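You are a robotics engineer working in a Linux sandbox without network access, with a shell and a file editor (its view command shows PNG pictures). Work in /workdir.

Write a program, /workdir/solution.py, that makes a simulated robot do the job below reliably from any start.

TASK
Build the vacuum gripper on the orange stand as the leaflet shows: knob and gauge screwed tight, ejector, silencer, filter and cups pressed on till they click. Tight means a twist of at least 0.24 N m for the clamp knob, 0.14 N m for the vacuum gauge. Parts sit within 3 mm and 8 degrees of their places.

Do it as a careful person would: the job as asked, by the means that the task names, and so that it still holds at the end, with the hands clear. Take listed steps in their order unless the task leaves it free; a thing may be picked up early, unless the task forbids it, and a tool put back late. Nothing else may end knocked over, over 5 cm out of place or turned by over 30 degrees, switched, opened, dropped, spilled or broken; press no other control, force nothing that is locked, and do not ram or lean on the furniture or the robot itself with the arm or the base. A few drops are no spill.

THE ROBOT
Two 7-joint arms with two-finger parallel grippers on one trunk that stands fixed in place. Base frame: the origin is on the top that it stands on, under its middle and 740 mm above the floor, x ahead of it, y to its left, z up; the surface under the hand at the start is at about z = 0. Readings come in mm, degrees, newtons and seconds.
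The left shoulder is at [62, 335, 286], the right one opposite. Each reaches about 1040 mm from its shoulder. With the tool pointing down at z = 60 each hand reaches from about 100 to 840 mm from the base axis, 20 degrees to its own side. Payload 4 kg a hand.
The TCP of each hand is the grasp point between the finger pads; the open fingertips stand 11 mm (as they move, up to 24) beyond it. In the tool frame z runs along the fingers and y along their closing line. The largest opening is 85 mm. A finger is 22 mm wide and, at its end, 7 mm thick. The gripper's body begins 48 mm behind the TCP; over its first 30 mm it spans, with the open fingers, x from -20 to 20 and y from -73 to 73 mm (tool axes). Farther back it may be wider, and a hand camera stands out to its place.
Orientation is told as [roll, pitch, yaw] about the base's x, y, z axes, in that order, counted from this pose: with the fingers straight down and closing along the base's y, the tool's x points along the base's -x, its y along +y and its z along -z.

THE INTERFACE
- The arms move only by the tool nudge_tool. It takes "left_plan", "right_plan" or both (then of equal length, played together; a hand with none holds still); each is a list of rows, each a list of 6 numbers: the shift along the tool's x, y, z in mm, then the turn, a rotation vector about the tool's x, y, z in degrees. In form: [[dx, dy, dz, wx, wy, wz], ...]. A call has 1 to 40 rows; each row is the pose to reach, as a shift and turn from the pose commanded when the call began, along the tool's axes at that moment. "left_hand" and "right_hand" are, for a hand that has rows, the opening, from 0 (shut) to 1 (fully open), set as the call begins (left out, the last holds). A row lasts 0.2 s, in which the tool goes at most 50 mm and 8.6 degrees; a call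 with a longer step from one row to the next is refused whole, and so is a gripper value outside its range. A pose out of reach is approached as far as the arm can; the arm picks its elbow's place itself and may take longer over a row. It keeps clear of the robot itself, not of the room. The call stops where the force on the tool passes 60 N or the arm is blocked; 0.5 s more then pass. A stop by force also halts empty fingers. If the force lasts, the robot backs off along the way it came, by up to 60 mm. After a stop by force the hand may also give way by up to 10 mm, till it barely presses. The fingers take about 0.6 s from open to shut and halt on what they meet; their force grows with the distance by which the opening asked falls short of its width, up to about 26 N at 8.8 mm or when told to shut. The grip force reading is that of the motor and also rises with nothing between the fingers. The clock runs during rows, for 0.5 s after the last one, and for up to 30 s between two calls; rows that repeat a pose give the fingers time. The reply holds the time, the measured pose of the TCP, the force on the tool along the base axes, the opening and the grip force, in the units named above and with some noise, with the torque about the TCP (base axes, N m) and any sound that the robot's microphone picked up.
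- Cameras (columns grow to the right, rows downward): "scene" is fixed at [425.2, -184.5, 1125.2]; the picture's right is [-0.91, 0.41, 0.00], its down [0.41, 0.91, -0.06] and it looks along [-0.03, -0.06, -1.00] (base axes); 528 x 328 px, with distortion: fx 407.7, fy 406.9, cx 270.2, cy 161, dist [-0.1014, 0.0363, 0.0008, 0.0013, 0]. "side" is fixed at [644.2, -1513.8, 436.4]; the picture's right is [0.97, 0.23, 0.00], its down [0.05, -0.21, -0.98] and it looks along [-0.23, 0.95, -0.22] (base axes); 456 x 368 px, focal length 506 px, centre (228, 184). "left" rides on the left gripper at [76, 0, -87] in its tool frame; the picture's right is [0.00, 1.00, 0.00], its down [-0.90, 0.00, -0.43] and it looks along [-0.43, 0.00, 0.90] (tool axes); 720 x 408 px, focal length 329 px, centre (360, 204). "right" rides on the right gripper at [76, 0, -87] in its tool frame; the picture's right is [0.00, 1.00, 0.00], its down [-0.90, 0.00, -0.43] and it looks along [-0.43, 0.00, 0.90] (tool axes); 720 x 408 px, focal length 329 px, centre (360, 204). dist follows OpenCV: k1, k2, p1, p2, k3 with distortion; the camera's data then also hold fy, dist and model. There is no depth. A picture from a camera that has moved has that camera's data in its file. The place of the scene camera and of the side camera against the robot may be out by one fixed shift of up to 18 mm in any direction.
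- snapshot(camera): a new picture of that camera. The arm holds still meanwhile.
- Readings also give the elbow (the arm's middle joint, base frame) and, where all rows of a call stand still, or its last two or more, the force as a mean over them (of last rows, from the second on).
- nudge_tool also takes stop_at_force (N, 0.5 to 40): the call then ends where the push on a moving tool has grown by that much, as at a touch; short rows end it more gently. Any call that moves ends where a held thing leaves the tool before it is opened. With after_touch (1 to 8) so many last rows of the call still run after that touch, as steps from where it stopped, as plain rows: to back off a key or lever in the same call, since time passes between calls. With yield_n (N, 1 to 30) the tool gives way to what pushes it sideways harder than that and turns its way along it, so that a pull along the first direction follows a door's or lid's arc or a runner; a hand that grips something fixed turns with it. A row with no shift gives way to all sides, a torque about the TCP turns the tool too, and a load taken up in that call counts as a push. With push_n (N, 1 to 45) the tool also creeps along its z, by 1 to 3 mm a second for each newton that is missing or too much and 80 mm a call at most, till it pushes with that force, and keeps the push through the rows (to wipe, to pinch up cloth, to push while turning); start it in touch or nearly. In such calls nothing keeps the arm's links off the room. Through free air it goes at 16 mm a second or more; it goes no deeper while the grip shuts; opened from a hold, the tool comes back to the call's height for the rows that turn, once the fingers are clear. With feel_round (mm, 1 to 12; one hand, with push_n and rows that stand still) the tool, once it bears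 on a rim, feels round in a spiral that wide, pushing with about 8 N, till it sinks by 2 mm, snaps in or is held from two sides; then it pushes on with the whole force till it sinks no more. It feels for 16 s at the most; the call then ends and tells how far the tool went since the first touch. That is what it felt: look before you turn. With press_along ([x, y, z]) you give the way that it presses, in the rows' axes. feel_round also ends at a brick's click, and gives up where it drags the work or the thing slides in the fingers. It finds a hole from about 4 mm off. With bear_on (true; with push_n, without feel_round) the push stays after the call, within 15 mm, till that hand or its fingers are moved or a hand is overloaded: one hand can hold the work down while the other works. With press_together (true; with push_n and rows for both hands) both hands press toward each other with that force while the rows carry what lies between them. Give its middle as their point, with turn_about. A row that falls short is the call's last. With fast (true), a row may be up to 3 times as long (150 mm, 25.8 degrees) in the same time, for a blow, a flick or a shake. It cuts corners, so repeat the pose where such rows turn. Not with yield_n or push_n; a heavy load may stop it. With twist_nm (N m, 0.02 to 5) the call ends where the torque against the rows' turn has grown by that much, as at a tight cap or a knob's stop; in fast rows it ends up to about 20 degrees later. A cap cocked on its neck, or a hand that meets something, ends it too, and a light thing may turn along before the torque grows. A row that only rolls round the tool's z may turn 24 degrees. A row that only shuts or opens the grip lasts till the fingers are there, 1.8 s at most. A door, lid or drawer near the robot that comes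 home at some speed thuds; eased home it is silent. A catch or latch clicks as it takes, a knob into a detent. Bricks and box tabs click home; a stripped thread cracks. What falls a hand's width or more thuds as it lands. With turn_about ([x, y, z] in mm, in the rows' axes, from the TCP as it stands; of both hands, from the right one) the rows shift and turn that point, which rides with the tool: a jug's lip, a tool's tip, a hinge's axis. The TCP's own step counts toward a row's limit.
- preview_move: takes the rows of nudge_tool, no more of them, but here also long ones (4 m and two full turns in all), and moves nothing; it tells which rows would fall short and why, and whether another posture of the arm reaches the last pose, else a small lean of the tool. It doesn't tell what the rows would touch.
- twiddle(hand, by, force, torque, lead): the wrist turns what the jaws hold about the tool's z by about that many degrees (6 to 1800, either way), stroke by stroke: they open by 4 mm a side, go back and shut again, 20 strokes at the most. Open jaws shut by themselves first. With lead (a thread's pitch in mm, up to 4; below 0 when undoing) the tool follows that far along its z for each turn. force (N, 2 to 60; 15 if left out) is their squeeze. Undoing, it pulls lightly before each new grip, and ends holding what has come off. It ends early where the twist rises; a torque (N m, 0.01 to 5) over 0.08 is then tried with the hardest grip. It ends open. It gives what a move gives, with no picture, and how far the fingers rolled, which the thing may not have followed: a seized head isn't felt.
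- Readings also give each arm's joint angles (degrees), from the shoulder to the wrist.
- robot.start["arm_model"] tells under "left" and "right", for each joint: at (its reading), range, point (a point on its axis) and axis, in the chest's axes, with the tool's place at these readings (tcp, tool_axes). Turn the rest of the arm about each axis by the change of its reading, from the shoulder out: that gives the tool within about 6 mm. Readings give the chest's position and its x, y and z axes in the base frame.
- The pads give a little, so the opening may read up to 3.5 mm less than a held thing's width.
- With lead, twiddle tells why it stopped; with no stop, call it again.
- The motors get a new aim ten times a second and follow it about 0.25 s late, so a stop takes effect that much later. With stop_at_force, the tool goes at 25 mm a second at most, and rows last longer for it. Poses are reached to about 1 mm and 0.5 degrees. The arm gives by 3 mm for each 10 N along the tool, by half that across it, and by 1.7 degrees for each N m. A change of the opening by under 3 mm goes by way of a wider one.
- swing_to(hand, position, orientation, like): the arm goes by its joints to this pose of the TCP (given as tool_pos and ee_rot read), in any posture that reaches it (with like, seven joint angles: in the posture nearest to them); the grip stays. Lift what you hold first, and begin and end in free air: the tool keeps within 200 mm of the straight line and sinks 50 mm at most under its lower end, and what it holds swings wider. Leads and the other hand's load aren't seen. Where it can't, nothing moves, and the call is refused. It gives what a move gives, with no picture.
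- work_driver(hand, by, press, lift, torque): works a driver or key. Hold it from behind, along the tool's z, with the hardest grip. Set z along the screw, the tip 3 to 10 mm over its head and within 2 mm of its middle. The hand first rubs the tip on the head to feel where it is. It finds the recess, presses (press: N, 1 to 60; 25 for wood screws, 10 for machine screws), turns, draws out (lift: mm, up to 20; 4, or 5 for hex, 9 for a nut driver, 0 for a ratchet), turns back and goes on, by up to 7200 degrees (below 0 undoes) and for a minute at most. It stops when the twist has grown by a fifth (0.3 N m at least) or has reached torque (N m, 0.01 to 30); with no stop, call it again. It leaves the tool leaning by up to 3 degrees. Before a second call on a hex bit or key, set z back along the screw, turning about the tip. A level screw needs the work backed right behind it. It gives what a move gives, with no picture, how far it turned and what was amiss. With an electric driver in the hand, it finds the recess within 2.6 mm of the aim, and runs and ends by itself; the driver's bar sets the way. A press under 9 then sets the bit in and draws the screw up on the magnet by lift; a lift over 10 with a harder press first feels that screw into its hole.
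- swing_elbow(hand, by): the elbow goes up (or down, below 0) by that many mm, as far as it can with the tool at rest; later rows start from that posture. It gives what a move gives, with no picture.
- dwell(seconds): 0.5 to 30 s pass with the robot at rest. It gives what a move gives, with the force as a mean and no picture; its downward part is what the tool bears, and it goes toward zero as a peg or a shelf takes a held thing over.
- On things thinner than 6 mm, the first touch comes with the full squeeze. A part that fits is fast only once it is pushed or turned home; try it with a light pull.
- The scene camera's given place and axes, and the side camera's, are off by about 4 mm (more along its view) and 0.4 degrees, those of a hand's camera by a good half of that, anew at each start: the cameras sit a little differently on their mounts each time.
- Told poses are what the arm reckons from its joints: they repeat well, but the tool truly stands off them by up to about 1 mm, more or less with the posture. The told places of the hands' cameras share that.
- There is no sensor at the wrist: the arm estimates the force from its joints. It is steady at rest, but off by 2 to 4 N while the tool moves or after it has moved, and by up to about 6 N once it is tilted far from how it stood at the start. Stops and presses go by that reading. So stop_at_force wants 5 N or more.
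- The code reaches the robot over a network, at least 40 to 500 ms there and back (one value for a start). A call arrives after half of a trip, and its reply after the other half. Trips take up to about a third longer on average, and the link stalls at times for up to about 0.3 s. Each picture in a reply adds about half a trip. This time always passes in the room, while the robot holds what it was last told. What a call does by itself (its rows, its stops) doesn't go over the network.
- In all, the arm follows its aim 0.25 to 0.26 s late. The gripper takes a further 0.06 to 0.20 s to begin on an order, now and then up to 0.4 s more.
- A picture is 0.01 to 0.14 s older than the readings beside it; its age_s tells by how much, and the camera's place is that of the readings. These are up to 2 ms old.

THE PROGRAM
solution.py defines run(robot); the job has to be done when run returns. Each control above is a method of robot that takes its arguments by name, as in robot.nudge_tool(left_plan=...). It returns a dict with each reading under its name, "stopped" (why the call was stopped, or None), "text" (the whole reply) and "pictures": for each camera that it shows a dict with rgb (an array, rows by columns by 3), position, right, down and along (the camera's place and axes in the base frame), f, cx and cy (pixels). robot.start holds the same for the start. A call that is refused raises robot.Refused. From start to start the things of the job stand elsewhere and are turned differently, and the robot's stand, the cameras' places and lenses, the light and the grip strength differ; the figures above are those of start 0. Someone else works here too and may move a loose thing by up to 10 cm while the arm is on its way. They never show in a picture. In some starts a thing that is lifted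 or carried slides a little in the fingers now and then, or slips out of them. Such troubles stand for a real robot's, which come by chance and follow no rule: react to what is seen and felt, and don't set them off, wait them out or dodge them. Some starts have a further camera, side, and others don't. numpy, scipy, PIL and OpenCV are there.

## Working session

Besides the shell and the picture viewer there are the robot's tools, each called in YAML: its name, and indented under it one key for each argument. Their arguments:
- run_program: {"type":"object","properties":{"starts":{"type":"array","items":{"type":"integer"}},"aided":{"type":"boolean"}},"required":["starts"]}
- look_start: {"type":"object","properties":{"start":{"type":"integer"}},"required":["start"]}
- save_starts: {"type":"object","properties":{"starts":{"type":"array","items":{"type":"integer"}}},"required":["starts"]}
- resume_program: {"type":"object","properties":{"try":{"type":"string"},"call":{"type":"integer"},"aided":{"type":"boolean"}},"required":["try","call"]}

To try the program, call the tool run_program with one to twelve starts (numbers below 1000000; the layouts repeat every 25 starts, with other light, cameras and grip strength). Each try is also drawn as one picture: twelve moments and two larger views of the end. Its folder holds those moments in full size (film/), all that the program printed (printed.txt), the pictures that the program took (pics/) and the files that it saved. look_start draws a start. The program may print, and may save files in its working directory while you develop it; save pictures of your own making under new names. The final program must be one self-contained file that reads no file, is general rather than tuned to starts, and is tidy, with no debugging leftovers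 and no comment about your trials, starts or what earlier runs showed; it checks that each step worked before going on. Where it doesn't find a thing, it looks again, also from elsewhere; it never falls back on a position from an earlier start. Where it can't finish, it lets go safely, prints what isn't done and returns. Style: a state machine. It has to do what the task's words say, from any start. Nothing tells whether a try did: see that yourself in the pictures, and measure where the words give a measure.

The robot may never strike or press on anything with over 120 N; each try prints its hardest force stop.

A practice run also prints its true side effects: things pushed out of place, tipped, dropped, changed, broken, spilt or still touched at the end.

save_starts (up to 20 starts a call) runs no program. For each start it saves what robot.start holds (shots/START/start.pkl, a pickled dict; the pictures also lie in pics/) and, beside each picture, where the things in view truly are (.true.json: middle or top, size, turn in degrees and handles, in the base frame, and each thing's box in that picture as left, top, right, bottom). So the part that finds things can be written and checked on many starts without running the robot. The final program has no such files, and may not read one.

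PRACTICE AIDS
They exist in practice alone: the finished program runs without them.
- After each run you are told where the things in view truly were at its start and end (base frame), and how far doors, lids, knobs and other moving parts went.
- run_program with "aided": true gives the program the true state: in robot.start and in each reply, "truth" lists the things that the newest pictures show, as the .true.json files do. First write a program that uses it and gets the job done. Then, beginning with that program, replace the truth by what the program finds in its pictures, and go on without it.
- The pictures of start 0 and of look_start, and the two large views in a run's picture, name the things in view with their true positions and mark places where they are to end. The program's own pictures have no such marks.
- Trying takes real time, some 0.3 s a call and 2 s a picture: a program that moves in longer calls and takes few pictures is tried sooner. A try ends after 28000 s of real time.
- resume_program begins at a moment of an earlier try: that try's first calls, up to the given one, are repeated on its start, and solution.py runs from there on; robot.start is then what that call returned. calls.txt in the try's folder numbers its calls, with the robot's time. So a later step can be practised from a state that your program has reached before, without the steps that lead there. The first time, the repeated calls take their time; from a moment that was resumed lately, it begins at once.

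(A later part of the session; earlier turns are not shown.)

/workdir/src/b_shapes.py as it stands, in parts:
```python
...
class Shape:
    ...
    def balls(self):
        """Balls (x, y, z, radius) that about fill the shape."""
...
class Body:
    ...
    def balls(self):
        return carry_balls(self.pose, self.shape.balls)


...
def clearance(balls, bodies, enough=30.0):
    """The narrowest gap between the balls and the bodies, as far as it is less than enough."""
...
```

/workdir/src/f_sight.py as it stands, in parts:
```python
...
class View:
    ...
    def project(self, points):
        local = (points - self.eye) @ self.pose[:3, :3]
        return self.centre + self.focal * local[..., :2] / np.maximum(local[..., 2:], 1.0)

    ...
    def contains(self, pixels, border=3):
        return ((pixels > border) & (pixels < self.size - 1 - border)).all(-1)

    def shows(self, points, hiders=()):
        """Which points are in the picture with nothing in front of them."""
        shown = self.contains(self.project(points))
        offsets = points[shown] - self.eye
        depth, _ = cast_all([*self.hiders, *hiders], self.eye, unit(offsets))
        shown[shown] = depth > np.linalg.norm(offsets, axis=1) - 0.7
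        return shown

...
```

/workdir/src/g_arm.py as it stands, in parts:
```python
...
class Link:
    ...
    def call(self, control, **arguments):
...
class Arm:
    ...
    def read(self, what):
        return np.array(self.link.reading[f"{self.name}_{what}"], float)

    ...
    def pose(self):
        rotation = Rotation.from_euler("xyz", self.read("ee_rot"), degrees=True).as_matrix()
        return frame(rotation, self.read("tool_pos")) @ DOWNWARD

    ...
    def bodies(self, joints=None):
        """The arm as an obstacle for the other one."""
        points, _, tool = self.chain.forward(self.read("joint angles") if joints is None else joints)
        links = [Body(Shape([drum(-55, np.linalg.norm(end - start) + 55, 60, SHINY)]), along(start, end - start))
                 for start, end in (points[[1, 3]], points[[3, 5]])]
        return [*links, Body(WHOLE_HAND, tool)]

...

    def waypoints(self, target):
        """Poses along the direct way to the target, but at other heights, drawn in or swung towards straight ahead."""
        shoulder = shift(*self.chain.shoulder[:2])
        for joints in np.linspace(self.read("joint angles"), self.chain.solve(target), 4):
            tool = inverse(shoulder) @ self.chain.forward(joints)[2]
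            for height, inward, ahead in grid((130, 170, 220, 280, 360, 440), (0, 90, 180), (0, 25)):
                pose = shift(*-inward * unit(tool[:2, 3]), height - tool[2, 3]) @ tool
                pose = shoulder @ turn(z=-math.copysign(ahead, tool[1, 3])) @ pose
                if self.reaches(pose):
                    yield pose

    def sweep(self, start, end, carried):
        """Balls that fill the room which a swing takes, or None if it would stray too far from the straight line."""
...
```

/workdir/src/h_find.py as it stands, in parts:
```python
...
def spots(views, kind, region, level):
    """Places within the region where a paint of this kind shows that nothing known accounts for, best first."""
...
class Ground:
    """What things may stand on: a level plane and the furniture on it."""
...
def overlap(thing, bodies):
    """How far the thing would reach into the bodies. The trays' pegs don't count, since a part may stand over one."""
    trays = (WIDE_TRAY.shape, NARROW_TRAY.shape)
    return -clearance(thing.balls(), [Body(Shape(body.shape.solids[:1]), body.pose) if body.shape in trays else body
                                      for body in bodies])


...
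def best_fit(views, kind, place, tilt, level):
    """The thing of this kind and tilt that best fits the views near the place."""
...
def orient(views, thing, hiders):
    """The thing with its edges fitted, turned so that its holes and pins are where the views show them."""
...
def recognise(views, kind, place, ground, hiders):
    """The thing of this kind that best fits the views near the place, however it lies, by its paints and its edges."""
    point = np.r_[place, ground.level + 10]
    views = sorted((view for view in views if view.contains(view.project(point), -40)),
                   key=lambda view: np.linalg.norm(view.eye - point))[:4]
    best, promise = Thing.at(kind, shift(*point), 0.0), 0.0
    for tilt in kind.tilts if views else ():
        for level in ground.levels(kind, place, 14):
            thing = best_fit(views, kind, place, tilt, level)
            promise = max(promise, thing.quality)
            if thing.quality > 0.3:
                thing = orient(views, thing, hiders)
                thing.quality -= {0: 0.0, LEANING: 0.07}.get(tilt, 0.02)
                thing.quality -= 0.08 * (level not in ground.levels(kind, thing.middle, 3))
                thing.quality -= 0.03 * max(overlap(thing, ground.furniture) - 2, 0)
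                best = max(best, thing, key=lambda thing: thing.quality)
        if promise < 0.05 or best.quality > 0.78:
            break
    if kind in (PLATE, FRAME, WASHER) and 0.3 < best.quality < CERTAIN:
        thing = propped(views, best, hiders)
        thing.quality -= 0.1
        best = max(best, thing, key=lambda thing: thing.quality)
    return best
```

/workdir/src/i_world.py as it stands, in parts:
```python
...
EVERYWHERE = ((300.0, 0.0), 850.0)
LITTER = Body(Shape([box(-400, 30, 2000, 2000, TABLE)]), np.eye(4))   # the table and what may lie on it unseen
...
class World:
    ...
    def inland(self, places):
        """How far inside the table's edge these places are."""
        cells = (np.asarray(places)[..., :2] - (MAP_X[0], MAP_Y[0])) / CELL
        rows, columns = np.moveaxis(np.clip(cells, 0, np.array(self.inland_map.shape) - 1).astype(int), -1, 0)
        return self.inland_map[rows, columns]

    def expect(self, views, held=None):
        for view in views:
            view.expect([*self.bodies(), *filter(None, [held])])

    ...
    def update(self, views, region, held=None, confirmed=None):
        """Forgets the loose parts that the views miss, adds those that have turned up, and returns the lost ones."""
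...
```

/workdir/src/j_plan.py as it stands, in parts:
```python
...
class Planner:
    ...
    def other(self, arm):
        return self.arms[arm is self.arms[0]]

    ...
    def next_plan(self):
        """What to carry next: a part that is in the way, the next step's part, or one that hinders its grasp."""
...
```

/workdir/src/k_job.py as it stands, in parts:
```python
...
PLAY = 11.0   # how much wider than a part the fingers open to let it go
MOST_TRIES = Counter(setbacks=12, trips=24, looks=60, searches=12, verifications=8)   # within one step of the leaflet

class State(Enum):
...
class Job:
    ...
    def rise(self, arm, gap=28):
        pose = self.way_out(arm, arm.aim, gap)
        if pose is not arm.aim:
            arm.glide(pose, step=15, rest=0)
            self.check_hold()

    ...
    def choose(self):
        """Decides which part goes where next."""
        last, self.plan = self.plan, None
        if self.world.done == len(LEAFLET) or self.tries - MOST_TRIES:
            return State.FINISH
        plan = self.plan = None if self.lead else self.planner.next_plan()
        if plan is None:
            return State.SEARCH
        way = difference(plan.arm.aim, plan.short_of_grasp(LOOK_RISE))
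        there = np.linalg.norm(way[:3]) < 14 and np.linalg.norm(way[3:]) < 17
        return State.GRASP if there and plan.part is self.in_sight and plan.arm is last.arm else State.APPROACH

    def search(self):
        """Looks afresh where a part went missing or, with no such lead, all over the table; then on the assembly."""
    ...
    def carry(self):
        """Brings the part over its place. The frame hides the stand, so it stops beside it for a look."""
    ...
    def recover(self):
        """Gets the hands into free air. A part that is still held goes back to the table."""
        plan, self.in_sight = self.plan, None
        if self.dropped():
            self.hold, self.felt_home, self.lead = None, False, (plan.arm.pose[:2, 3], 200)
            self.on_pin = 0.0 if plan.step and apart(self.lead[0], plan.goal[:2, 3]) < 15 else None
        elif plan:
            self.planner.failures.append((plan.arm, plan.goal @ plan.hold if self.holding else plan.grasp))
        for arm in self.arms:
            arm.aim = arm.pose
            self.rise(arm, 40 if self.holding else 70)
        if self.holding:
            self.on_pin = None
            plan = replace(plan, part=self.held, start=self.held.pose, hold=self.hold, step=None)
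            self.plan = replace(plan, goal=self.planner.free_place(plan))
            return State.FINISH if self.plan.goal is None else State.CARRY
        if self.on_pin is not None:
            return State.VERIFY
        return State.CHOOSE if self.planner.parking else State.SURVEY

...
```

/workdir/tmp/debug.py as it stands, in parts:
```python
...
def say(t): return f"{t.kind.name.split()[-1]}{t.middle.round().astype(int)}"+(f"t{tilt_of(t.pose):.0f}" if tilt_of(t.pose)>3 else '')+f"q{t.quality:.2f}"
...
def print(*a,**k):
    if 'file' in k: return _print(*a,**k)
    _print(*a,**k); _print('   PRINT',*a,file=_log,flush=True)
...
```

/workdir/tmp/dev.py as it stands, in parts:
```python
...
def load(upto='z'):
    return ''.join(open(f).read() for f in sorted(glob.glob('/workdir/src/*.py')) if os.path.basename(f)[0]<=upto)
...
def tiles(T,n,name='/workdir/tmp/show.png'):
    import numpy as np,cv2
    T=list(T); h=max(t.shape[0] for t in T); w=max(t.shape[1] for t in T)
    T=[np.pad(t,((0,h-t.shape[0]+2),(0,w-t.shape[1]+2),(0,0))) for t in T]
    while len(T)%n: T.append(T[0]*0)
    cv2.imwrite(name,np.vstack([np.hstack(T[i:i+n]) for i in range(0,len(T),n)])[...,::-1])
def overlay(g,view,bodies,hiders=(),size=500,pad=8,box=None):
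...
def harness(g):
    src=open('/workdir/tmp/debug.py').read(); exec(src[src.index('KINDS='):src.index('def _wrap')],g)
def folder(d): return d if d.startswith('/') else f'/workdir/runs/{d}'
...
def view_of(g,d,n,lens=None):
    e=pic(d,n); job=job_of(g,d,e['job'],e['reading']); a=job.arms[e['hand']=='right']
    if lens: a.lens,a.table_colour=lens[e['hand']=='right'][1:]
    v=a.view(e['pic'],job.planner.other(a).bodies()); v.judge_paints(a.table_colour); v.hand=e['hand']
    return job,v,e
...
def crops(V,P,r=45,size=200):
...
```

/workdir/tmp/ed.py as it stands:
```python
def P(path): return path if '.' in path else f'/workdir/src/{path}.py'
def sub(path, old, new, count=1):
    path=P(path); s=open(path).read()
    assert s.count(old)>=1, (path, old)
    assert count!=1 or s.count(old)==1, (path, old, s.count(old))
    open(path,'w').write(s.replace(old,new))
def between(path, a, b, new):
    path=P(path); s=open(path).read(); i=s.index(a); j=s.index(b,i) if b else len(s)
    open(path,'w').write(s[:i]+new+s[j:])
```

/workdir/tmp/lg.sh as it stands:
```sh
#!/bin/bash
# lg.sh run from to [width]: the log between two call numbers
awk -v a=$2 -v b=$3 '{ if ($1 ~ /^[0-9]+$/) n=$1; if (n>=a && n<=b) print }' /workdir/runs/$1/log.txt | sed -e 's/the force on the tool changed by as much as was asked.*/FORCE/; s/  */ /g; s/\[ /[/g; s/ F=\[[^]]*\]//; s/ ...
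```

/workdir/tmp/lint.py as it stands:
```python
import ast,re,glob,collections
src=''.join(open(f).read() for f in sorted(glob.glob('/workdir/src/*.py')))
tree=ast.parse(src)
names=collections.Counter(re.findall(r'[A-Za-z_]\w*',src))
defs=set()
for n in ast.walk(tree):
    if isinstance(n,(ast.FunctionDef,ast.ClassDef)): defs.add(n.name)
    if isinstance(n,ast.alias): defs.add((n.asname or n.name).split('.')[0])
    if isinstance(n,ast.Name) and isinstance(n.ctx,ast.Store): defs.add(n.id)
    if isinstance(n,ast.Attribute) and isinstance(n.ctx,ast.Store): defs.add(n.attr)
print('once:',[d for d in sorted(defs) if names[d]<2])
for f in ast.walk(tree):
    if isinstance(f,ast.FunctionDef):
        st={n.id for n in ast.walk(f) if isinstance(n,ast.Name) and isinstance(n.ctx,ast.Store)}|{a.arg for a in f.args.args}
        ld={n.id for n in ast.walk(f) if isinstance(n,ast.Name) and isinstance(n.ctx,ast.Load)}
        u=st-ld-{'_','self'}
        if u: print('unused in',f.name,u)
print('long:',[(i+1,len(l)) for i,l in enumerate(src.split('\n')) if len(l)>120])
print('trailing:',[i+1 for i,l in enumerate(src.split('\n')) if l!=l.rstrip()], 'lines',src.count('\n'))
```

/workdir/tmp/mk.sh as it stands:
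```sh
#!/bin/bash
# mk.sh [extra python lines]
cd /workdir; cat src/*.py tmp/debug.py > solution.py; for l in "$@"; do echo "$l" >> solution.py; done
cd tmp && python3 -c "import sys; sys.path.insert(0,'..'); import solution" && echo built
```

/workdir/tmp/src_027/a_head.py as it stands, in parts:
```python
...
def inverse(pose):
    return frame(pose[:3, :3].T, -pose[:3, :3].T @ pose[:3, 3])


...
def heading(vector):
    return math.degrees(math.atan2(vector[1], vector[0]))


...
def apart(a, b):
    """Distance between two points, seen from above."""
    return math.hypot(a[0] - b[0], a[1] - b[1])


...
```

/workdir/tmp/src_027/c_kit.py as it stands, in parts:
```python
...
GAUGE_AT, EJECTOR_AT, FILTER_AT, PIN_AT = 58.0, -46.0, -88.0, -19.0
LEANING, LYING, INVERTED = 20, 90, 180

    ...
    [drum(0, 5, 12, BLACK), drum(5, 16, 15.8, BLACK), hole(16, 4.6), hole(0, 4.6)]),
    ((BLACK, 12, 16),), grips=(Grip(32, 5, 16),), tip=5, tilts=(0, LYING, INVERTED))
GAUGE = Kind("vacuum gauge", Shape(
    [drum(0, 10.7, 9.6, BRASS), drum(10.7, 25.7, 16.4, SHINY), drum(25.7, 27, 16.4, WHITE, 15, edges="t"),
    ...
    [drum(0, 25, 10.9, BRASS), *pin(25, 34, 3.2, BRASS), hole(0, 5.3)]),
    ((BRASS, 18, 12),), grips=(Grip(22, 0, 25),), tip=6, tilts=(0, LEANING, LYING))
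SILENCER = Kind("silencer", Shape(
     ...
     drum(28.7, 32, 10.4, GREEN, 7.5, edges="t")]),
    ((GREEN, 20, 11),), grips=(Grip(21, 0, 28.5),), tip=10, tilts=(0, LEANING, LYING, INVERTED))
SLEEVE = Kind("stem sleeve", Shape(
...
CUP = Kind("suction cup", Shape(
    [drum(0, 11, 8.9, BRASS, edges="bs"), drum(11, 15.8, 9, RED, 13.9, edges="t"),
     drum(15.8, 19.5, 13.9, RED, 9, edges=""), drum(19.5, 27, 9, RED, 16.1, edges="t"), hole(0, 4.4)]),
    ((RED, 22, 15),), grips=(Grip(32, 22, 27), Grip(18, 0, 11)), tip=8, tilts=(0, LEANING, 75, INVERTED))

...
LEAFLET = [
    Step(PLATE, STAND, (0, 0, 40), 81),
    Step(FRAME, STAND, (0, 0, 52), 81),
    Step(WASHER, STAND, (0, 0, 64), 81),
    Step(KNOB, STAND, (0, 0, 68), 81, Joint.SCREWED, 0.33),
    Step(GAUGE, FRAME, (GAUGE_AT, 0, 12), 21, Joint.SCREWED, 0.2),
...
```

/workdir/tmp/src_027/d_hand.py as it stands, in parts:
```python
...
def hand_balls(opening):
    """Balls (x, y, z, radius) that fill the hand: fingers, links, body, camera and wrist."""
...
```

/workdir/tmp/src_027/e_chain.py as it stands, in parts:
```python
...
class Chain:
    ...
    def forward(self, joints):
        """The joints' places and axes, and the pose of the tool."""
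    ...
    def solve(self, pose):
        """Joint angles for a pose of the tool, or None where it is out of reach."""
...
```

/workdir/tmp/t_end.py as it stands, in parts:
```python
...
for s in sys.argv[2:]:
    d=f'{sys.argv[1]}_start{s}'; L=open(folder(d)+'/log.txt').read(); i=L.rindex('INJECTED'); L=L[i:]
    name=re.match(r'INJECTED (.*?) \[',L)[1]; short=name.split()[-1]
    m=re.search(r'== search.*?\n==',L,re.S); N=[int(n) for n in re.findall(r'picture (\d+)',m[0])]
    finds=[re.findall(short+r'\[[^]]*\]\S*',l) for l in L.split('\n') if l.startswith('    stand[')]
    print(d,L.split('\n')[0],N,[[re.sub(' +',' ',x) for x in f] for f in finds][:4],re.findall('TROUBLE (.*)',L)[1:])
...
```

```bash
cd /workdir/tmp && cat > t_1002.py <<'E'
from dev import *
import numpy as np
g={}; exec(load(),g); harness(g); globals().update({k:v for k,v in g.items() if not k.startswith('__')})
np.set_printoptions(suppress=True,precision=1,linewidth=200)
d='031_start1002'
job,v,e=view_of(g,d,18); arm=job.arms[1]
print(arm.read('joint angles'),arm.read('elbow'),arm.chain.limits.T, arm.chain.solve(arm.aim), arm.chain.shoulder)
print([say(t) for t in job.world.furniture], job.world.leaflet[:3,3],heading(job.world.leaflet[:,1]))
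target=job.planner.parking[arm]
obstacles=[LITTER,*job.world.bodies(),*job.planner.other(arm).bodies()]
carried=hand_balls(arm.opening)
poses=[arm.aim,target,*arm.waypoints(target)]; stops=[arm.read('joint angles'),*map(arm.chain.solve,poses[1:])]
ends=np.vstack([arm.balls(j,carried) for j in stops[:2]]); gaps={b:clearance(ends,[b],22.)-2 for b in obstacles}
print(len(poses),[(i,round(x,1)) for i,x in enumerate(gaps.values()) if x<20])
C=Counter()
for s in stops[1:]:
    b=arm.sweep(stops[0],s,carried)
    if b is None: C['stray']+=1
    else: C[tuple((i) for i,(o,gap) in enumerate(gaps.items()) if clearance(b,[o],gap)<gap)]+=1
print(C)
print(arm.chain.forward(stops[0])[0])
E
OMP_NUM_THREADS=1 python3 t_1002.py; sed -n 58,72p ../runs/031_start1002/calls.txt | cut -c1-200
```

```text
[ 43.9  62.8  64.6 127.9 -81.6   4.4   0.3] [338.1 -74.9 473.2] [[-175. -126. -175.    2. -175. -117. -175.]
 [ 175.  126.  175.  145.  175.  117.  175.]] [  1.6  42.8  -0.  126.3 -86.  -48.3  14.3] [  60.  -329.8  286. ]
['stand[ 302 -250   40]q0.84', 'tray[ 334 -494    9]q0.86', 'tray[363  48   8]q0.72', 'rest[ 237 -378    6]q0.77'] [ 450.3 -224.9   -0. ] 0.5331100826486167
130 []
Counter({'stray': 129})
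[[  60.  -329.8  157.7]
 [  63.7 -333.7  286. ]
 [ 203.  -208.5  382.2]
 [ 337.7  -74.9  473.2]
 [ 382.1 -234.8  346.8]
 [ 404.7 -318.   285.1]
 [ 438.5 -441.7  177.5]]
58 191.7 s nudge_tool
59 196.6 s nudge_tool
60 202.1 s nudge_tool
61 203.8 s nudge_tool
62 205.3 s nudge_tool
63 205.6 s snapshot
64 207.3 s nudge_tool
65 209.5 s nudge_tool
66 210.7 s nudge_tool
67 212.2 s nudge_tool
68 213.7 s nudge_tool
69 213.9 s snapshot
70 219.2 s nudge_tool
```

```bash
cd /workdir/tmp && ./lg.sh 031_start1006 486 760 260 | grep -v " swing \| nudge \|picture\|== \(grasp\|carry\|align\|insert\|press\|verify\)\|hold\|height" | sed 's/stand\[.*rest\[[^]]*\]q[0-9.]*//' | head -70
```

```text
 PRINT The stem sleeve is on.
== choose (step 12, call 489)
 plan right cup[350 41 13]q0.85 slant 0 open 46 gap 10 -> step cpu 0.5
== approach (step 12, call 489)
 TROUBLE the suction cup isn't as it was
 PRINT approach: the suction cup isn't as it was
== recover (step 12, call 493)
== choose (step 12, call 494)
== search (step 12, call 494)
  cup[89 117 13]q0.89 cup[410 -266 13]q0.80 cup[143 -170 14]q0.75 cpu 3.1
== choose (step 12, call 510)
 plan left cup[410 -266 13]q0.80 slant 0 open 46 gap 10 -> step cpu 0.3
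== approach (step 12, call 510)
== choose (step 12, call 514)
 plan left cup[410 -266 13]q0.86 slant 0 open 46 gap 10 -> step cpu 0.4
 PRINT The suction cup is on.
== choose (step 13, call 528)
 plan left cup[143 -170 14]q0.75 slant 0 open 46 gap 10 -> step cpu 0.2
== approach (step 13, call 528)
== choose (step 13, call 532)
 plan left cup[143 -169 13]q0.89 slant 0 open 46 gap 10 -> step cpu 0.2
 PRINT The suction cup is on.
== choose (step 14, call 546)
 plan right cup[89 117 13]q0.89 slant 0 open 46 gap 10 -> step cpu 0.1
== approach (step 14, call 546)
== choose (step 14, call 553)
 plan right cup[89 118 13]q0.88 slant 0 open 46 gap 10 -> step cpu 0.1
 PRINT The suction cup is on.
== choose (step 15, call 568)
== search (step 15, call 568)
  cpu 6.6
== choose (step 15, call 606)
== search (step 15, call 606)
  cpu 8.3
== choose (step 15, call 648)
== search (step 15, call 648)
  cpu 7.2
== choose (step 15, call 688)
== search (step 15, call 688)
  cpu 8
== choose (step 15, call 729)
== search (step 15, call 729)
  cup[384 -32 14]t37q0.56 cpu 6.1
== choose (step 15, call 755)
 PRINT Not done: suction cup.
```

```bash
cd /workdir/tmp && cat > t_1006.py <<'E'
from dev import *
import numpy as np,re
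g={}; exec(load(),g); harness(g); globals().update({k:v for k,v in g.items() if not k.startswith('__')})
np.set_printoptions(suppress=True,precision=1,linewidth=200)
d='031_start1006'; L=open(folder(d)+'/log.txt').read(); L=L[L.index("suction cup isn't as it was"):]
S=[[int(n) for n in re.findall(r'picture (\d+)',m)] for m in re.findall(r'== search.*?\n==',L,re.S)]
print(S); P=np.array([384.,-32,16]); T=[]
for N in S[:2]+S[-1:]:
    R=[view_of(g,d,n) for n in N]; job=R[-1][0]; V=[r[1] for r in R]; w=job.world; w.expect(V)
    sp=[s for s in spots(V,CUP,(P[:2],60),0.0)]
    print('spots',sp,[w.inland(s) for s in sp], carry(inverse(w.leaflet),P))
    for s in sp[:2]:
        t=recognise(V,CUP,s,Ground(0.0,w.furniture),w.bodies()); print('   ',say(t),overlap(t,w.bodies()),clearance(t.balls(),w.room))
    V=sorted([v for v in V if v.shows(P[None],w.bodies())[0]],key=lambda v:np.linalg.norm(v.eye-P))
    C=crops(V[:5],P,r=50,size=200); T+=C+[np.zeros((200,200,3),np.uint8)]*(5-len(C))
tiles(T,5)
E
OMP_NUM_THREADS=1 python3 t_1006.py
```

```text
[[98, 99, 100, 101, 102, 103, 104], [114, 115, 116, 117, 118, 119, 120, 121, 122, 123, 124, 125, 126, 127, 128], [129, 130, 131, 132, 133, 134, 135, 136, 137, 138, 139, 140, 141, 142], [143, 144, 145, 146, 147, 148, 149, 150, 151, 152, 153, 154, 155], [156, 157, 158, 159, 160, 161, 162, 163, 164, 165, 166, 167, 168, 169], [170, 171, 172, 173, 174, 175, 176, 177, 178, 179]]
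spots [array([384., -28.]), array([417., -82.])] [np.float64(216.0), np.float64(186.0)] [ 65.  -14.4  16. ]
    cup[389 -28  13]q0.49 -1.4258452726857245 1.4258452726857245
    cup[417 -82  23]q0.00 4.135721182325687 -4.135721182325687
spots [array([387., -28.])] [np.float64(213.0)] [ 65.  -14.4  16. ]
    cup[390 -31  12]t14q0.67 0.5581871220353287 -0.5581871220353287
spots [array([387., -28.])] [np.float64(213.0)] [ 65.  -14.4  16. ]
    cup[384 -32  14]t37q0.66 -2.9302727583836035 2.9302727583836035
```

View /workdir/tmp/show.png

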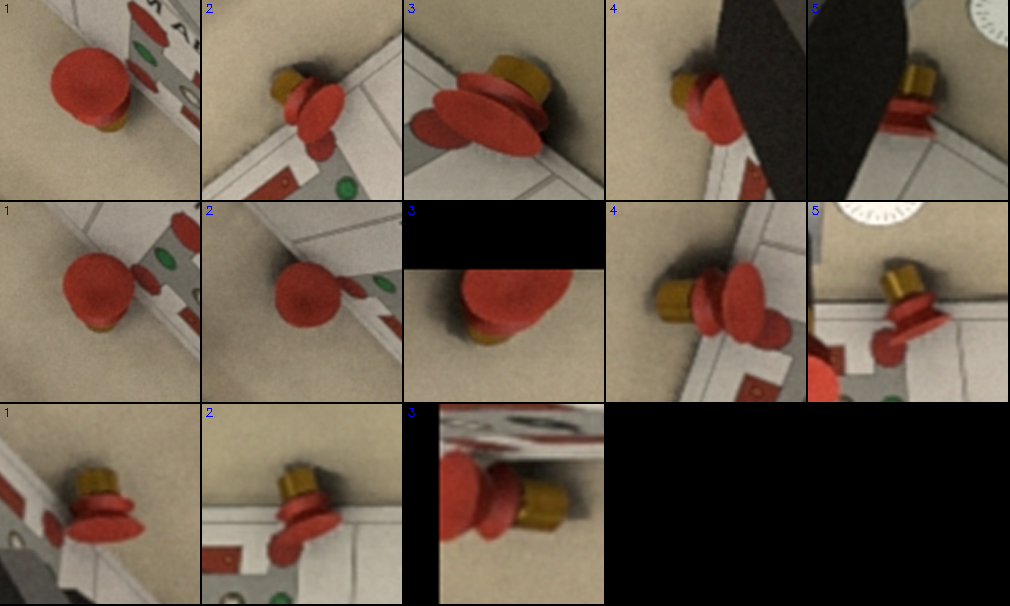

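```bash
cd /workdir/tmp && grep -n "picture\|TROUBLE\|heard" ../runs/031_start1006/log.txt | awk '$2>=405 && $2<=495' | cut -c1-60 | tr '\n' ';'; cat > t_1006b.py <<'E'
from dev import *
import numpy as np,re
g={}; exec(load(),g); harness(g); globals().update({k:v for k,v in g.items() if not k.startswith('__')})
np.set_printoptions(suppress=True,precision=1,linewidth=200)
d='031_start1006'; P=np.array([367.,5,16]); T=[]
for n in range(80,98):
    job,v,e=view_of(g,d,n)
    if v.shows(P[None])[0]:
        c=crops([v],P,r=80,size=200)[0]; cv2.putText(c,f"{n} c{e['n']}",(20,12),0,.45,(0,0,255),1); T.append(c)
tiles(T,5)
N=list(range(114,129)); R=[view_of(g,d,n) for n in N]; job=R[-1][0]; V=[r[1] for r in R]; w=job.world; w.expect(V)
print([(s,round(carry(inverse(w.leaflet),(*s,0))[1]),round(w.inland(s))) for s in spots(V,CUP,EVERYWHERE,0.0)[:20]])
E
OMP_NUM_THREADS=1 python3 t_1006b.py
```

```text
622: 407 picture 80 right verify;630: 410 picture 81 right approach;640: 416 t=1133/6.8 swing r  p=[183.6  96.1 186.8] r=[ -0.1 ;649: 420 picture 82 right search;651: 422 picture 83 right search;653: 424 picture 84 right search;655: 426 picture 85 right search;661: 432 picture 86 left search;663: 434 picture 87 left search;674: 441 picture 88 right approach;687: 449 picture 89 right set_down;693: 455 picture 90 right set_down;699: 458 picture 91 right approach;712: 466 picture 92 right set_down;718: 472 picture 93 right set_down;724: 475 picture 94 right approach;737: 483 picture 95 right align;747: 489 picture 96 right verify;756: 493 picture 97 right approach;[(array([387., -28.]), -11, 213), (array([408.,  77.]), 11, 192), (array([264., -37.]), -135, 255), (array([ 408., -136.]), 8, 195), (array([237.,  23.]), -161, 255)]
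```

View /workdir/tmp/show.png

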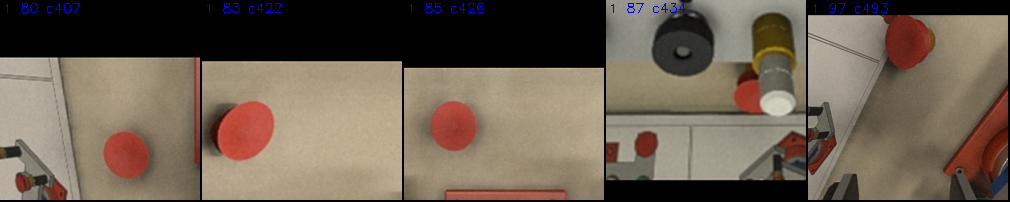

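```bash
cd /workdir/tmp && cat > t_1006c.py <<'E'
from dev import *
import numpy as np,re
g={}; exec(load(),g); harness(g); globals().update({k:v for k,v in g.items() if not k.startswith('__')})
np.set_printoptions(suppress=True,precision=2,linewidth=200)
d='031_start1006'; P=np.array([384.,-32,16]); T=[]
for N in ([97],[98,99,100,101],range(114,125),range(129,139),range(170,177)):
    R=[view_of(g,d,n) for n in N]; job=R[-1][0]; V=[r[1] for r in R]; w=job.world; w.loose=[p for p in w.loose if apart(p.middle,P)>100]; w.expect(V)
    s=spots(V,CUP,(P[:2],40),0.0)[0]; point=np.r_[s,10]
    V=sorted((v for v in V if v.contains(v.project(point),-40)),key=lambda v:np.linalg.norm(v.eye-point))[:4]
    out=[]
    for tilt in (0,20,38,75):
        t=best_fit(V,CUP,s,tilt,0.); q=t.quality; t=orient(V,t,w.bodies()); out.append(f'{tilt}: {q:.2f} {say(t)} {t.pose[:3,2]}')
        if tilt==38: T+=[overlay(g,v,[t],w.bodies(),size=200) for v in V[:2]]
    print(list(N)[0],*out,sep='\n   ')
tiles(T,5)
E
OMP_NUM_THREADS=1 python3 t_1006c.py
```

```text
97
   0: 0.78 cup[387 -30  14]q0.58 [ 0. -0.  1.]
   20: 0.81 cup[387 -25  14]t18q0.65 [ 0.   -0.31  0.95]
   38: 0.84 cup[384 -32  15]t36q0.85 [0.47 0.35 0.81]
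   75: 0.52 cup[390 -28  13]t75q0.37 [-0.55  0.79  0.26]
98
   0: 0.63 cup[389 -28  13]q0.55 [-0. -0.  1.]
   20: 0.69 cup[384 -32  15]t35q0.74 [0.45 0.36 0.81]
   38: 0.76 cup[384 -32  15]t36q0.79 [0.46 0.36 0.81]
   75: 0.49 cup[391 -33  13]t75q0.38 [-0.85  0.46  0.26]
114
   0: 0.69 cup[388 -29  14]q0.57 [ 0. -0.  1.]
   20: 0.80 cup[392 -30  15]t18q0.70 [-0.27  0.15  0.95]
   38: 0.81 cup[384 -32  16]t36q0.80 [0.46 0.36 0.81]
   75: 0.57 cup[385 -28  13]t75q0.43 [0.53 0.81 0.26]
129
   0: 0.57 cup[384 -31  13]q0.41 [ 0. -0.  1.]
   20: 0.65 cup[384 -32  13]t31q0.60 [0.44 0.26 0.86]
   38: 0.68 cup[384 -32  15]t36q0.76 [0.47 0.36 0.81]
   75: 0.56 cup[384 -30  13]t75q0.48 [0.51 0.82 0.26]
170
   0: 0.44 cup[386 -36  13]q0.37 [-0. -0.  1.]
   20: 0.59 cup[384 -33  13]t28q0.53 [0.36 0.31 0.88]
   38: 0.60 cup[385 -32  14]t38q0.62 [0.47 0.39 0.79]
   75: 0.55 cup[384 -31  13]t75q0.47 [0.19 0.95 0.26]
```

```bash
cd /workdir/tmp && python3 - <<'E'
from ed import *
sub('c_kit','LEANING, LYING, INVERTED = 20, 90, 180','LEANING, TOPPLING, LYING, INVERTED = 20, 38, 90, 180')
sub('c_kit','tilts=(0, LEANING, LYING))','tilts=(0, LEANING, TOPPLING, LYING))',2)
sub('c_kit','tip=5, tilts=(0, LYING, INVERTED))\nFILTER','tip=5, tilts=(0, LEANING, TOPPLING, LYING, INVERTED))\nFILTER')
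sub('c_kit','tilts=(0, LEANING, LYING, INVERTED))','tilts=(0, LEANING, TOPPLING, LYING, INVERTED))')
sub('c_kit','tilts=(0, LEANING, 75, INVERTED))','tilts=(0, LEANING, TOPPLING, 75, INVERTED))')
sub('h_find','{0: 0.0, LEANING: 0.07}.get(tilt, 0.02)','{0: 0.0, LEANING: 0.07, TOPPLING: 0.07}.get(tilt, 0.02)')
sub('g_arm','''    def waypoints(self, target):''','''    def raise_elbow(self):
        """Brings the elbow back to the top, if rows have swung it aside."""
        if abs(self.read("joint angles")[2]) > 15:
            self.link.call("swing_elbow", hand=self.name, by=300)

    def waypoints(self, target):''')
sub('k_job','''            self.rise(arm, 40 if self.holding else 70)
''','''            self.rise(arm, 40 if self.holding else 70)
            arm.raise_elbow()
''')
sub('k_job','''        if self.world.done == len(LEAFLET) or self.tries - MOST_TRIES:
            return State.FINISH
        plan = self.plan = None if self.lead else self.planner.next_plan()
        if plan is None:
            return State.SEARCH
''','''        if self.world.done == len(LEAFLET) or self.tries - MOST_TRIES:
            return State.FINISH
        plan = self.plan = None if self.lead else self.planner.next_plan()
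        if plan is None:
            return State.SEARCH if self.tries["searches"] < MOST_TRIES["searches"] - 2 else State.FINISH
''')
sub('k_job','searches=12','searches=18')
E
python3 lint.py; ./mk.sh "RESUME=('031_start1002','s0070_choose')"
```

```text
once: ['align', 'approach', 'choose', 'insert', 'press', 'recover', 'retake', 'screw', 'search', 'set_down', 'survey', 'verify']
long: []
trailing: [] lines 2190
built
```

resume_program:
  try: "031_start1002"
  call: 70

```text
start 1002: the program ran to its end; ended at 1529 s after 463 calls; force stops 0; side effects: none; picture: runs/032_start1002/film.png
truly, at the start (base frame, mm): adapter plate middle [204.0, -265.0, 6.0], turned 87.0 degrees; gripper frame middle [166.0, -2.0, 29.0], turned -174.0 degrees; washer middle [237.0, -378.0, 15.0], turned -91.0 degrees; stem sleeve middle [270.0, -109.0, 18.0], turned 163.0 degrees; stem sleeve middle [135.0, -142.0, 18.0], turned 27.0 degrees; stem sleeve middle [396.0, -137.0, 18.0], turned -48.0 degrees; stem sleeve middle [431.0, 163.0, 18.0], turned 177.0 degrees; clamp knob middle [249.0, -548.0, 8.0], turned 95.0 degrees; vacuum gauge middle [330.0, -327.0, 14.0], turned -72.0 degrees; ejector middle [333.0, -697.0, 17.0], turned -28.0 degrees; silencer middle [351.0, -592.0, 21.0], turned 162.0 degrees; air filter middle [519.0, -497.0, 16.0], turned -121.0 degrees; suction cup middle [398.0, -306.0, 14.0], turned -145.0 degrees; suction cup middle [330.0, -142.0, 14.0], turned 10.0 degrees; suction cup middle [133.0, -427.0, 14.0], turned 45.0 degrees; suction cup middle [405.0, -491.0, 14.0], turned 49.0 degrees
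truly, at the end (base frame, mm): adapter plate middle [303.0, -250.0, 46.0], turned -90.0 degrees; gripper frame middle [302.0, -249.0, 81.0], turned -90.0 degrees; washer middle [302.0, -250.0, 66.0], turned -31.0 degrees; stem sleeve middle [254.0, -338.0, 82.0], turned 163.0 degrees; stem sleeve middle [350.0, -162.0, 82.0], turned -168.0 degrees; stem sleeve middle [350.0, -337.0, 82.0], turned 133.0 degrees; stem sleeve middle [255.0, -161.0, 82.0], turned 170.0 degrees; clamp knob middle [302.0, -250.0, 76.0], turned 80.0 degrees; vacuum gauge middle [302.0, -307.0, 78.0], turned -100.0 degrees; ejector middle [302.0, -203.0, 81.0], turned -43.0 degrees; silencer middle [302.0, -203.0, 102.0], turned 162.0 degrees; air filter middle [302.0, -161.0, 80.0], turned -121.0 degrees; suction cup middle [350.0, -337.0, 114.0], turned 20.0 degrees; suction cup middle [254.0, -161.0, 114.0], turned -113.0 degrees; suction cup middle [254.0, -337.0, 114.0], turned 180.0 degrees; suction cup middle [350.0, -161.0, 114.0], turned -85.0 degrees
approach: there is no clear way for the right arm
grasp: the fingers shut to 0 mm, which is not the suction cup
The adapter plate is on.
The gripper frame is on.
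The washer is on.
The clamp knob is on.
carry: there is no clear way for the right arm
carry: there is no clear way for the right arm
The vacuum gauge is on.
The ejector is on.
The silencer is on.
The air filter is on.
The stem sleeve is on.
The stem sleeve is on.
The stem sleeve is on.
The stem sleeve is on.
The suction cup is on.
The suction cup is on.
The suction cup is on.
The suction cup is on.
The vacuum gripper is built.
```

```bash
cd /workdir/tmp && python3 rep.py 032 | cut -c1-200; grep -n "swing_elbow\| swing .*by" ../runs/032_start1002/log.txt | cut -c1-250; ./lg.sh 032_start1002 70 92 200 | cut -c1-200; grep -n -B6 -A12 "TROUBLE there is no clear" ../runs/032_start1002/log.txt | sed -n 22,80p | sed -e 's/  */ /g; s/\[ /[/g; s/ F=\[[^]]*\]//; s/ t=[0-9]*\/[0-9.]*//' | cut -c1-170
```

```text
032_start1002 clicks 7 twiddle ---T-T moves 7 shares .92/-0.3 .90/0.0 .95/-0.2 .81/-1.5 .72/-0.6 .75/-1.0 .59/0.3 .71/-0.3 .81/-2.1 .80/-0.8 .81/-1.8 .81/-0.0 .88/-0.3 .95/-0.7 .85/-0.9 .92/-0.5
     0 approach: there is no clear way for the right arm
     95 grasp: the fingers shut to 0 mm, which is not the suction cup
     251 carry: there is no clear way for the right arm
     252 carry: there is no clear way for the right arm
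     255 SLID vacuum gauge [ 2.7 0.2 -4.2 0. -1.2 0. ]
     274 SLID vacuum gauge [ 2.4 0. -1.4 -0. -5.4 0. ]
     299 feel  is now the measured one
     372 SLID stem sleeve [ 2.7 0. -1.8 -0. -1.4 0. ]
     375 SLID stem sleeve [ 2.8 0. -1.8 -0. -1.4 0. ]
     409 SLID stem sleeve [ 2.2 0. -2.2 0. -0.9 -0. ]
     412 SLID stem sleeve [ 2.3 0. -2.3 0. -0.9 0. ]
     527 feel  is now the measured one
7:  71 t=225/3.1 swing r {'by': 300} p=[ 466.4 -547.8  196.5] r=[ -0.1  50.  104.9] F=[ 0.1  1.1 -1.4] w=56.4  right hand out of reach, approached as far as the arm can: row 1
 71 swing r {'by': 300} p=[466.4 -547.8 196.5] r=[-0.1 50. 104.9] w=56.4 right hand out of reach, approached as far as the arm can: row 1
== choose (step 0, call 71)
 plan right cup[399 -306 13]q0.85 slant 0 open 46 gap 10 -> [410. -260. 0.1] cpu 1.1
== approach (step 0, call 71)
 72 swing r p=[399.2 -306. 92.3] r=[0. -0.1 29.9] w=56.4 [5. 24. 2. 124. -1. 32. -153.] 
 73 nudge r p=[399.2 -306. 92.2] r=[0. -0.1 30. ] w=56.4 
 74 picture 1 right approach
== choose (step 0, call 74)
 plan right cup[398 -306 13]q0.88 slant 0 open 46 gap 10 -> [410. -260. 0.1] cpu 1.2
== grasp (step 0, call 74)
 75 nudge r {'right_hand': 0.54} p=[398.4 -305.8 80.4] r=[0. 0. 30.] w=46.4 
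 76 nudge r {'stop_at_force': 8} p=[398.5 -305.5 30.6] r=[0. -0.1 30. ] w=46.4 
 77 nudge r {'right_hand': 0} p=[398.3 -305.5 30.4] r=[0. -0.1 30. ] w=31.2 
 78 nudge r p=[398.9 -306. 42.3] r=[0. -0.1 30. ] w=31.2 
== carry (step 0, call 78)
 79 nudge r p=[398. -306.1 93. ] r=[0. -0.1 30. ] w=31.2 
 80 swing r p=[409.9 -260.4 106.1] r=[0.2 0. 0. ] w=31.2 [8. 24. -4. 120. 2. 36. 167.] 
 81 nudge r p=[409.7 -259.9 76.2] r=[0.2 0. 0. ] w=31.2 
== set_down (step 0, call 81)
 82 picture 2 right set_down
 83 nudge r p=[409.2 -259.9 45.1] r=[0.2 0. 0. ] w=31.2 
 84 nudge r {'stop_at_force': 6} p=[408.9 -259.4 30.3] r=[0.2 0. 0. ] w=31.2 stopped in row 7 (right hand): FORCE
 85 nudge r {'right_hand': 0.51} p=[409.1 -259.4 30.2] r=[0.2 0. 0. ] w=43.2 
 86 nudge r p=[408.9 -259.8 55.4] r=[0.2 0. 0. ] w=43.2 
 87 nudge r {'right_hand': 0.66} p=[409.1 -260.2 93.7] r=[0.2 -0.1 0. ] w=56 
 88 picture 3 right set_down
== choose (step 0, call 88)
 plan right cup[330 -141 13]q0.88 slant 0 open 46 gap 10 -> [310. -80. 0.1] cpu 1.5
== approach (step 0, call 88)
 89 swing r p=[330.2 -140.8 92.3] r=[0.1 -0.1 -0.1] w=56 [35. 24. 0. 126. -0. 31. 146.] 
 90 nudge r p=[330.3 -141. 92.2] r=[0.1 0. -0.1] w=56 
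 91 picture 4 right approach
== choose (step 0, call 91)
 plan right cup[330 -141 13]q0.88 slant 0 open 46 gap 10 -> [310. -80. 0.1] cpu 0.8
== grasp (step 0, call 91)
 92 nudge r {'right_hand': 0.54} p=[330.4 -141.8 80.9] r=[0.1 0. -0.1] w=46 
294-== carry (step 4, call 250, real 749)
295- 251 nudge r p=[469.2 -574.3 89.8] r=[-0.2 -40.1 105.2] w=32.0 
296: TROUBLE there is no clear way for the right arm
297- PRINT carry: there is no clear way for the right arm
298-== recover (step 4, call 251, real 753)
299- 252 nudge r p=[469.3 -574.3 98.9] r=[-0.2 -40.1 105.2] w=32.0 
300-== carry (step 4, call 252, real 757)
301: TROUBLE there is no clear way for the right arm
302- PRINT carry: there is no clear way for the right arm
303-== recover (step 4, call 252, real 760)
304-== carry (step 4, call 252, real 761)
305- 253 swing r p=[465. -589.4 102. ] r=[-0.2 50.1 -120.2] w=32.0 [-60. 54. -3. 85. -42. 75. 142.] 
306- 254 nudge r p=[464.6 -589.1 71.6] r=[-0.1 50.1 -120.2] w=32.0 
307-== set_down (step 4, call 254, real 777)
308- 255 picture 31 right set_down
309- SLID vacuum gauge [2.7 0.2 -4.2 0. -1.2 0. ]
310- 256 nudge r p=[463.9 -591. 45. ] r=[0.2 48.8 -119.8] w=32.0 
311- 257 nudge r {'stop_at_force': 6} p=[464.2 -591. 27.5] r=[0.3 48.9 -119.8] w=32.0 
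312- 258 nudge r {'right_hand': 0.52} p=[464.1 -590.6 26.2] r=[0.3 48.9 -119.8] w=43.6 
313- 259 nudge r p=[464. -590.5 52. ] r=[0.3 48.8 -119.7] w=43.6 
```

```bash
cd /workdir/tmp && ./lg.sh 032_start1002 91 112 260 | sed 's/stand\[.*rest\[[^]]*\]q[0-9.]*//' | grep -v "swing\|picture" | cut -c1-260; grep -A1 "picture.*search" ../runs/032_start1002/log.txt | grep -o "cup\[[^]]*\]" | head -4; ./mk.sh "RESUME=('031_start1006','s0494_choose')"
```

```text
== choose (step 0, call 91)
 plan right cup[330 -141 13]q0.88 slant 0 open 46 gap 10 -> [310. -80. 0.1] cpu 0.8
== grasp (step 0, call 91)
 92 nudge r {'right_hand': 0.54} p=[330.4 -141.8 80.9] r=[0.1 0. -0.1] w=46 
 93 nudge r {'stop_at_force': 8} p=[330.5 -141.8 30.5] r=[0.1 0. -0.1] w=46 
 94 nudge r {'right_hand': 0} p=[330.6 -141.7 30.6] r=[0.1 0. -0.1] w=0 
 95 nudge r {'right_hand': 0.54} p=[330.6 -141.7 30.6] r=[0.1 0. -0.1] w=46.4 
 TROUBLE the fingers shut to 0 mm, which is not the suction cup
 PRINT grasp: the fingers shut to 0 mm, which is not the suction cup
== recover (step 0, call 95)
 96 nudge r p=[330.2 -141.3 130.8] r=[0.2 -0.1 -0.1] w=46.4 
== choose (step 0, call 96)
== search (step 0, call 96)
 97 nudge r {'right_hand': 1} p=[330.4 -141.1 130.8] r=[0.1 0. -0.1] w=85.2 
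  frame[167 -2 30]q0.87 plate[204 -265 6]q0.85 sleeve[270 -109 18]q0.89 sleeve[135 -142 18]q0.87 cup[133 -427 13]q0.85 sleeve[431 163 18]q0.84 cup[406 -491 14]q0.82 knob[249
== choose (step 0, call 103)
 plan right sleeve[397 -137 18]q0.70 slant 0 open 32 gap 10 -> [390. -100. 0.1] cpu 1
== approach (step 0, call 103)
 104 nudge r {'right_hand': 0.66} p=[416.3 -139.9 190.4] r=[0. 0. 0.1] w=56.4 
 106 nudge r p=[397.1 -136.7 102.3] r=[-0.2 0. -89.9] w=56.4 
== choose (step 0, call 107)
 plan right sleeve[396 -137 18]q0.83 slant 0 open 32 gap 10 -> [390. -100. 0.1] cpu 1
== grasp (step 0, call 107)
 108 nudge r {'right_hand': 0.38} p=[396.3 -137.4 89.9] r=[-0.3 0. -89.9] w=32.4 
 109 nudge r {'stop_at_force': 8} p=[396.2 -137. 40.1] r=[-0.2 0. -89.9] w=32.4 
 110 nudge r {'right_hand': 0} p=[396.2 -137. 40.1] r=[-0.2 0. -89.9] w=17.9 
 111 nudge r p=[395.6 -137. 51.8] r=[-0.2 0. -89.9] w=17.9 
== carry (step 0, call 111)
 112 nudge r p=[395.9 -136.9 101.9] r=[-0.2 0. -89.9] w=17.9 
cup[ 133 -427   13]
cup[ 406 -491   14]
cup[ 409 -259   13]
cup[ 388 -170   12]
built
```

resume_program:
  try: "031_start1006"
  call: 494

```text
start 1006: the program ran to its end; ended at 1500 s after 111 calls; force stops 0; side effects: none; picture: runs/033_start1006/film.png
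truly, at the start (base frame, mm): adapter plate middle [341.0, -51.0, 6.0], turned 108.0 degrees; gripper frame middle [197.0, 293.0, 29.0], turned -88.0 degrees; washer middle [109.0, -55.0, 15.0], turned -118.0 degrees; stem sleeve middle [18.0, 109.0, 18.0], turned -50.0 degrees; stem sleeve middle [299.0, 162.0, 18.0], turned -143.0 degrees; stem sleeve middle [223.0, 103.0, 18.0], turned 40.0 degrees; stem sleeve middle [135.0, 35.0, 18.0], turned -130.0 degrees; clamp knob middle [318.0, 92.0, 8.0], turned -93.0 degrees; vacuum gauge middle [277.0, -398.0, 14.0], turned 82.0 degrees; ejector middle [315.0, -257.0, 26.0], turned -172.0 degrees; silencer middle [172.0, -62.0, 12.0], turned -172.0 degrees; air filter middle [270.0, -327.0, 25.0], turned -153.0 degrees; suction cup middle [89.0, 117.0, 14.0], turned 132.0 degrees; suction cup middle [143.0, -170.0, 14.0], turned -173.0 degrees; suction cup middle [327.0, -103.0, 14.0], turned -60.0 degrees; suction cup middle [410.0, -267.0, 14.0], turned -54.0 degrees
truly, at the end (base frame, mm): adapter plate middle [252.0, 1.0, 46.0], turned -90.0 degrees; gripper frame middle [252.0, 0.0, 81.0], turned -90.0 degrees; washer middle [252.0, 0.0, 66.0], turned -118.0 degrees; stem sleeve middle [205.0, 88.0, 82.0], turned -96.0 degrees; stem sleeve middle [299.0, -88.0, 82.0], turned 67.0 degrees; stem sleeve middle [204.0, -87.0, 82.0], turned -156.0 degrees; stem sleeve middle [301.0, 88.0, 82.0], turned 80.0 degrees; clamp knob middle [252.0, 0.0, 76.0], turned -81.0 degrees; vacuum gauge middle [252.0, -58.0, 78.0], turned -108.0 degrees; ejector middle [252.0, 46.0, 81.0], turned 37.0 degrees; silencer middle [252.0, 46.0, 102.0], turned -173.0 degrees; air filter middle [253.0, 88.0, 80.0], turned 74.0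 degrees; suction cup middle [301.0, 88.0, 114.0], turned 12.0 degrees; suction cup middle [204.0, -88.0, 114.0], turned -173.0 degrees; suction cup middle [205.0, 88.0, 114.0], turned 96.0 degrees; suction cup middle [300.0, -88.0, 114.0], turned -130.0 degrees
The suction cup is on.
The suction cup is on.
The suction cup is on.
The suction cup is on.
The vacuum gripper is built.
```

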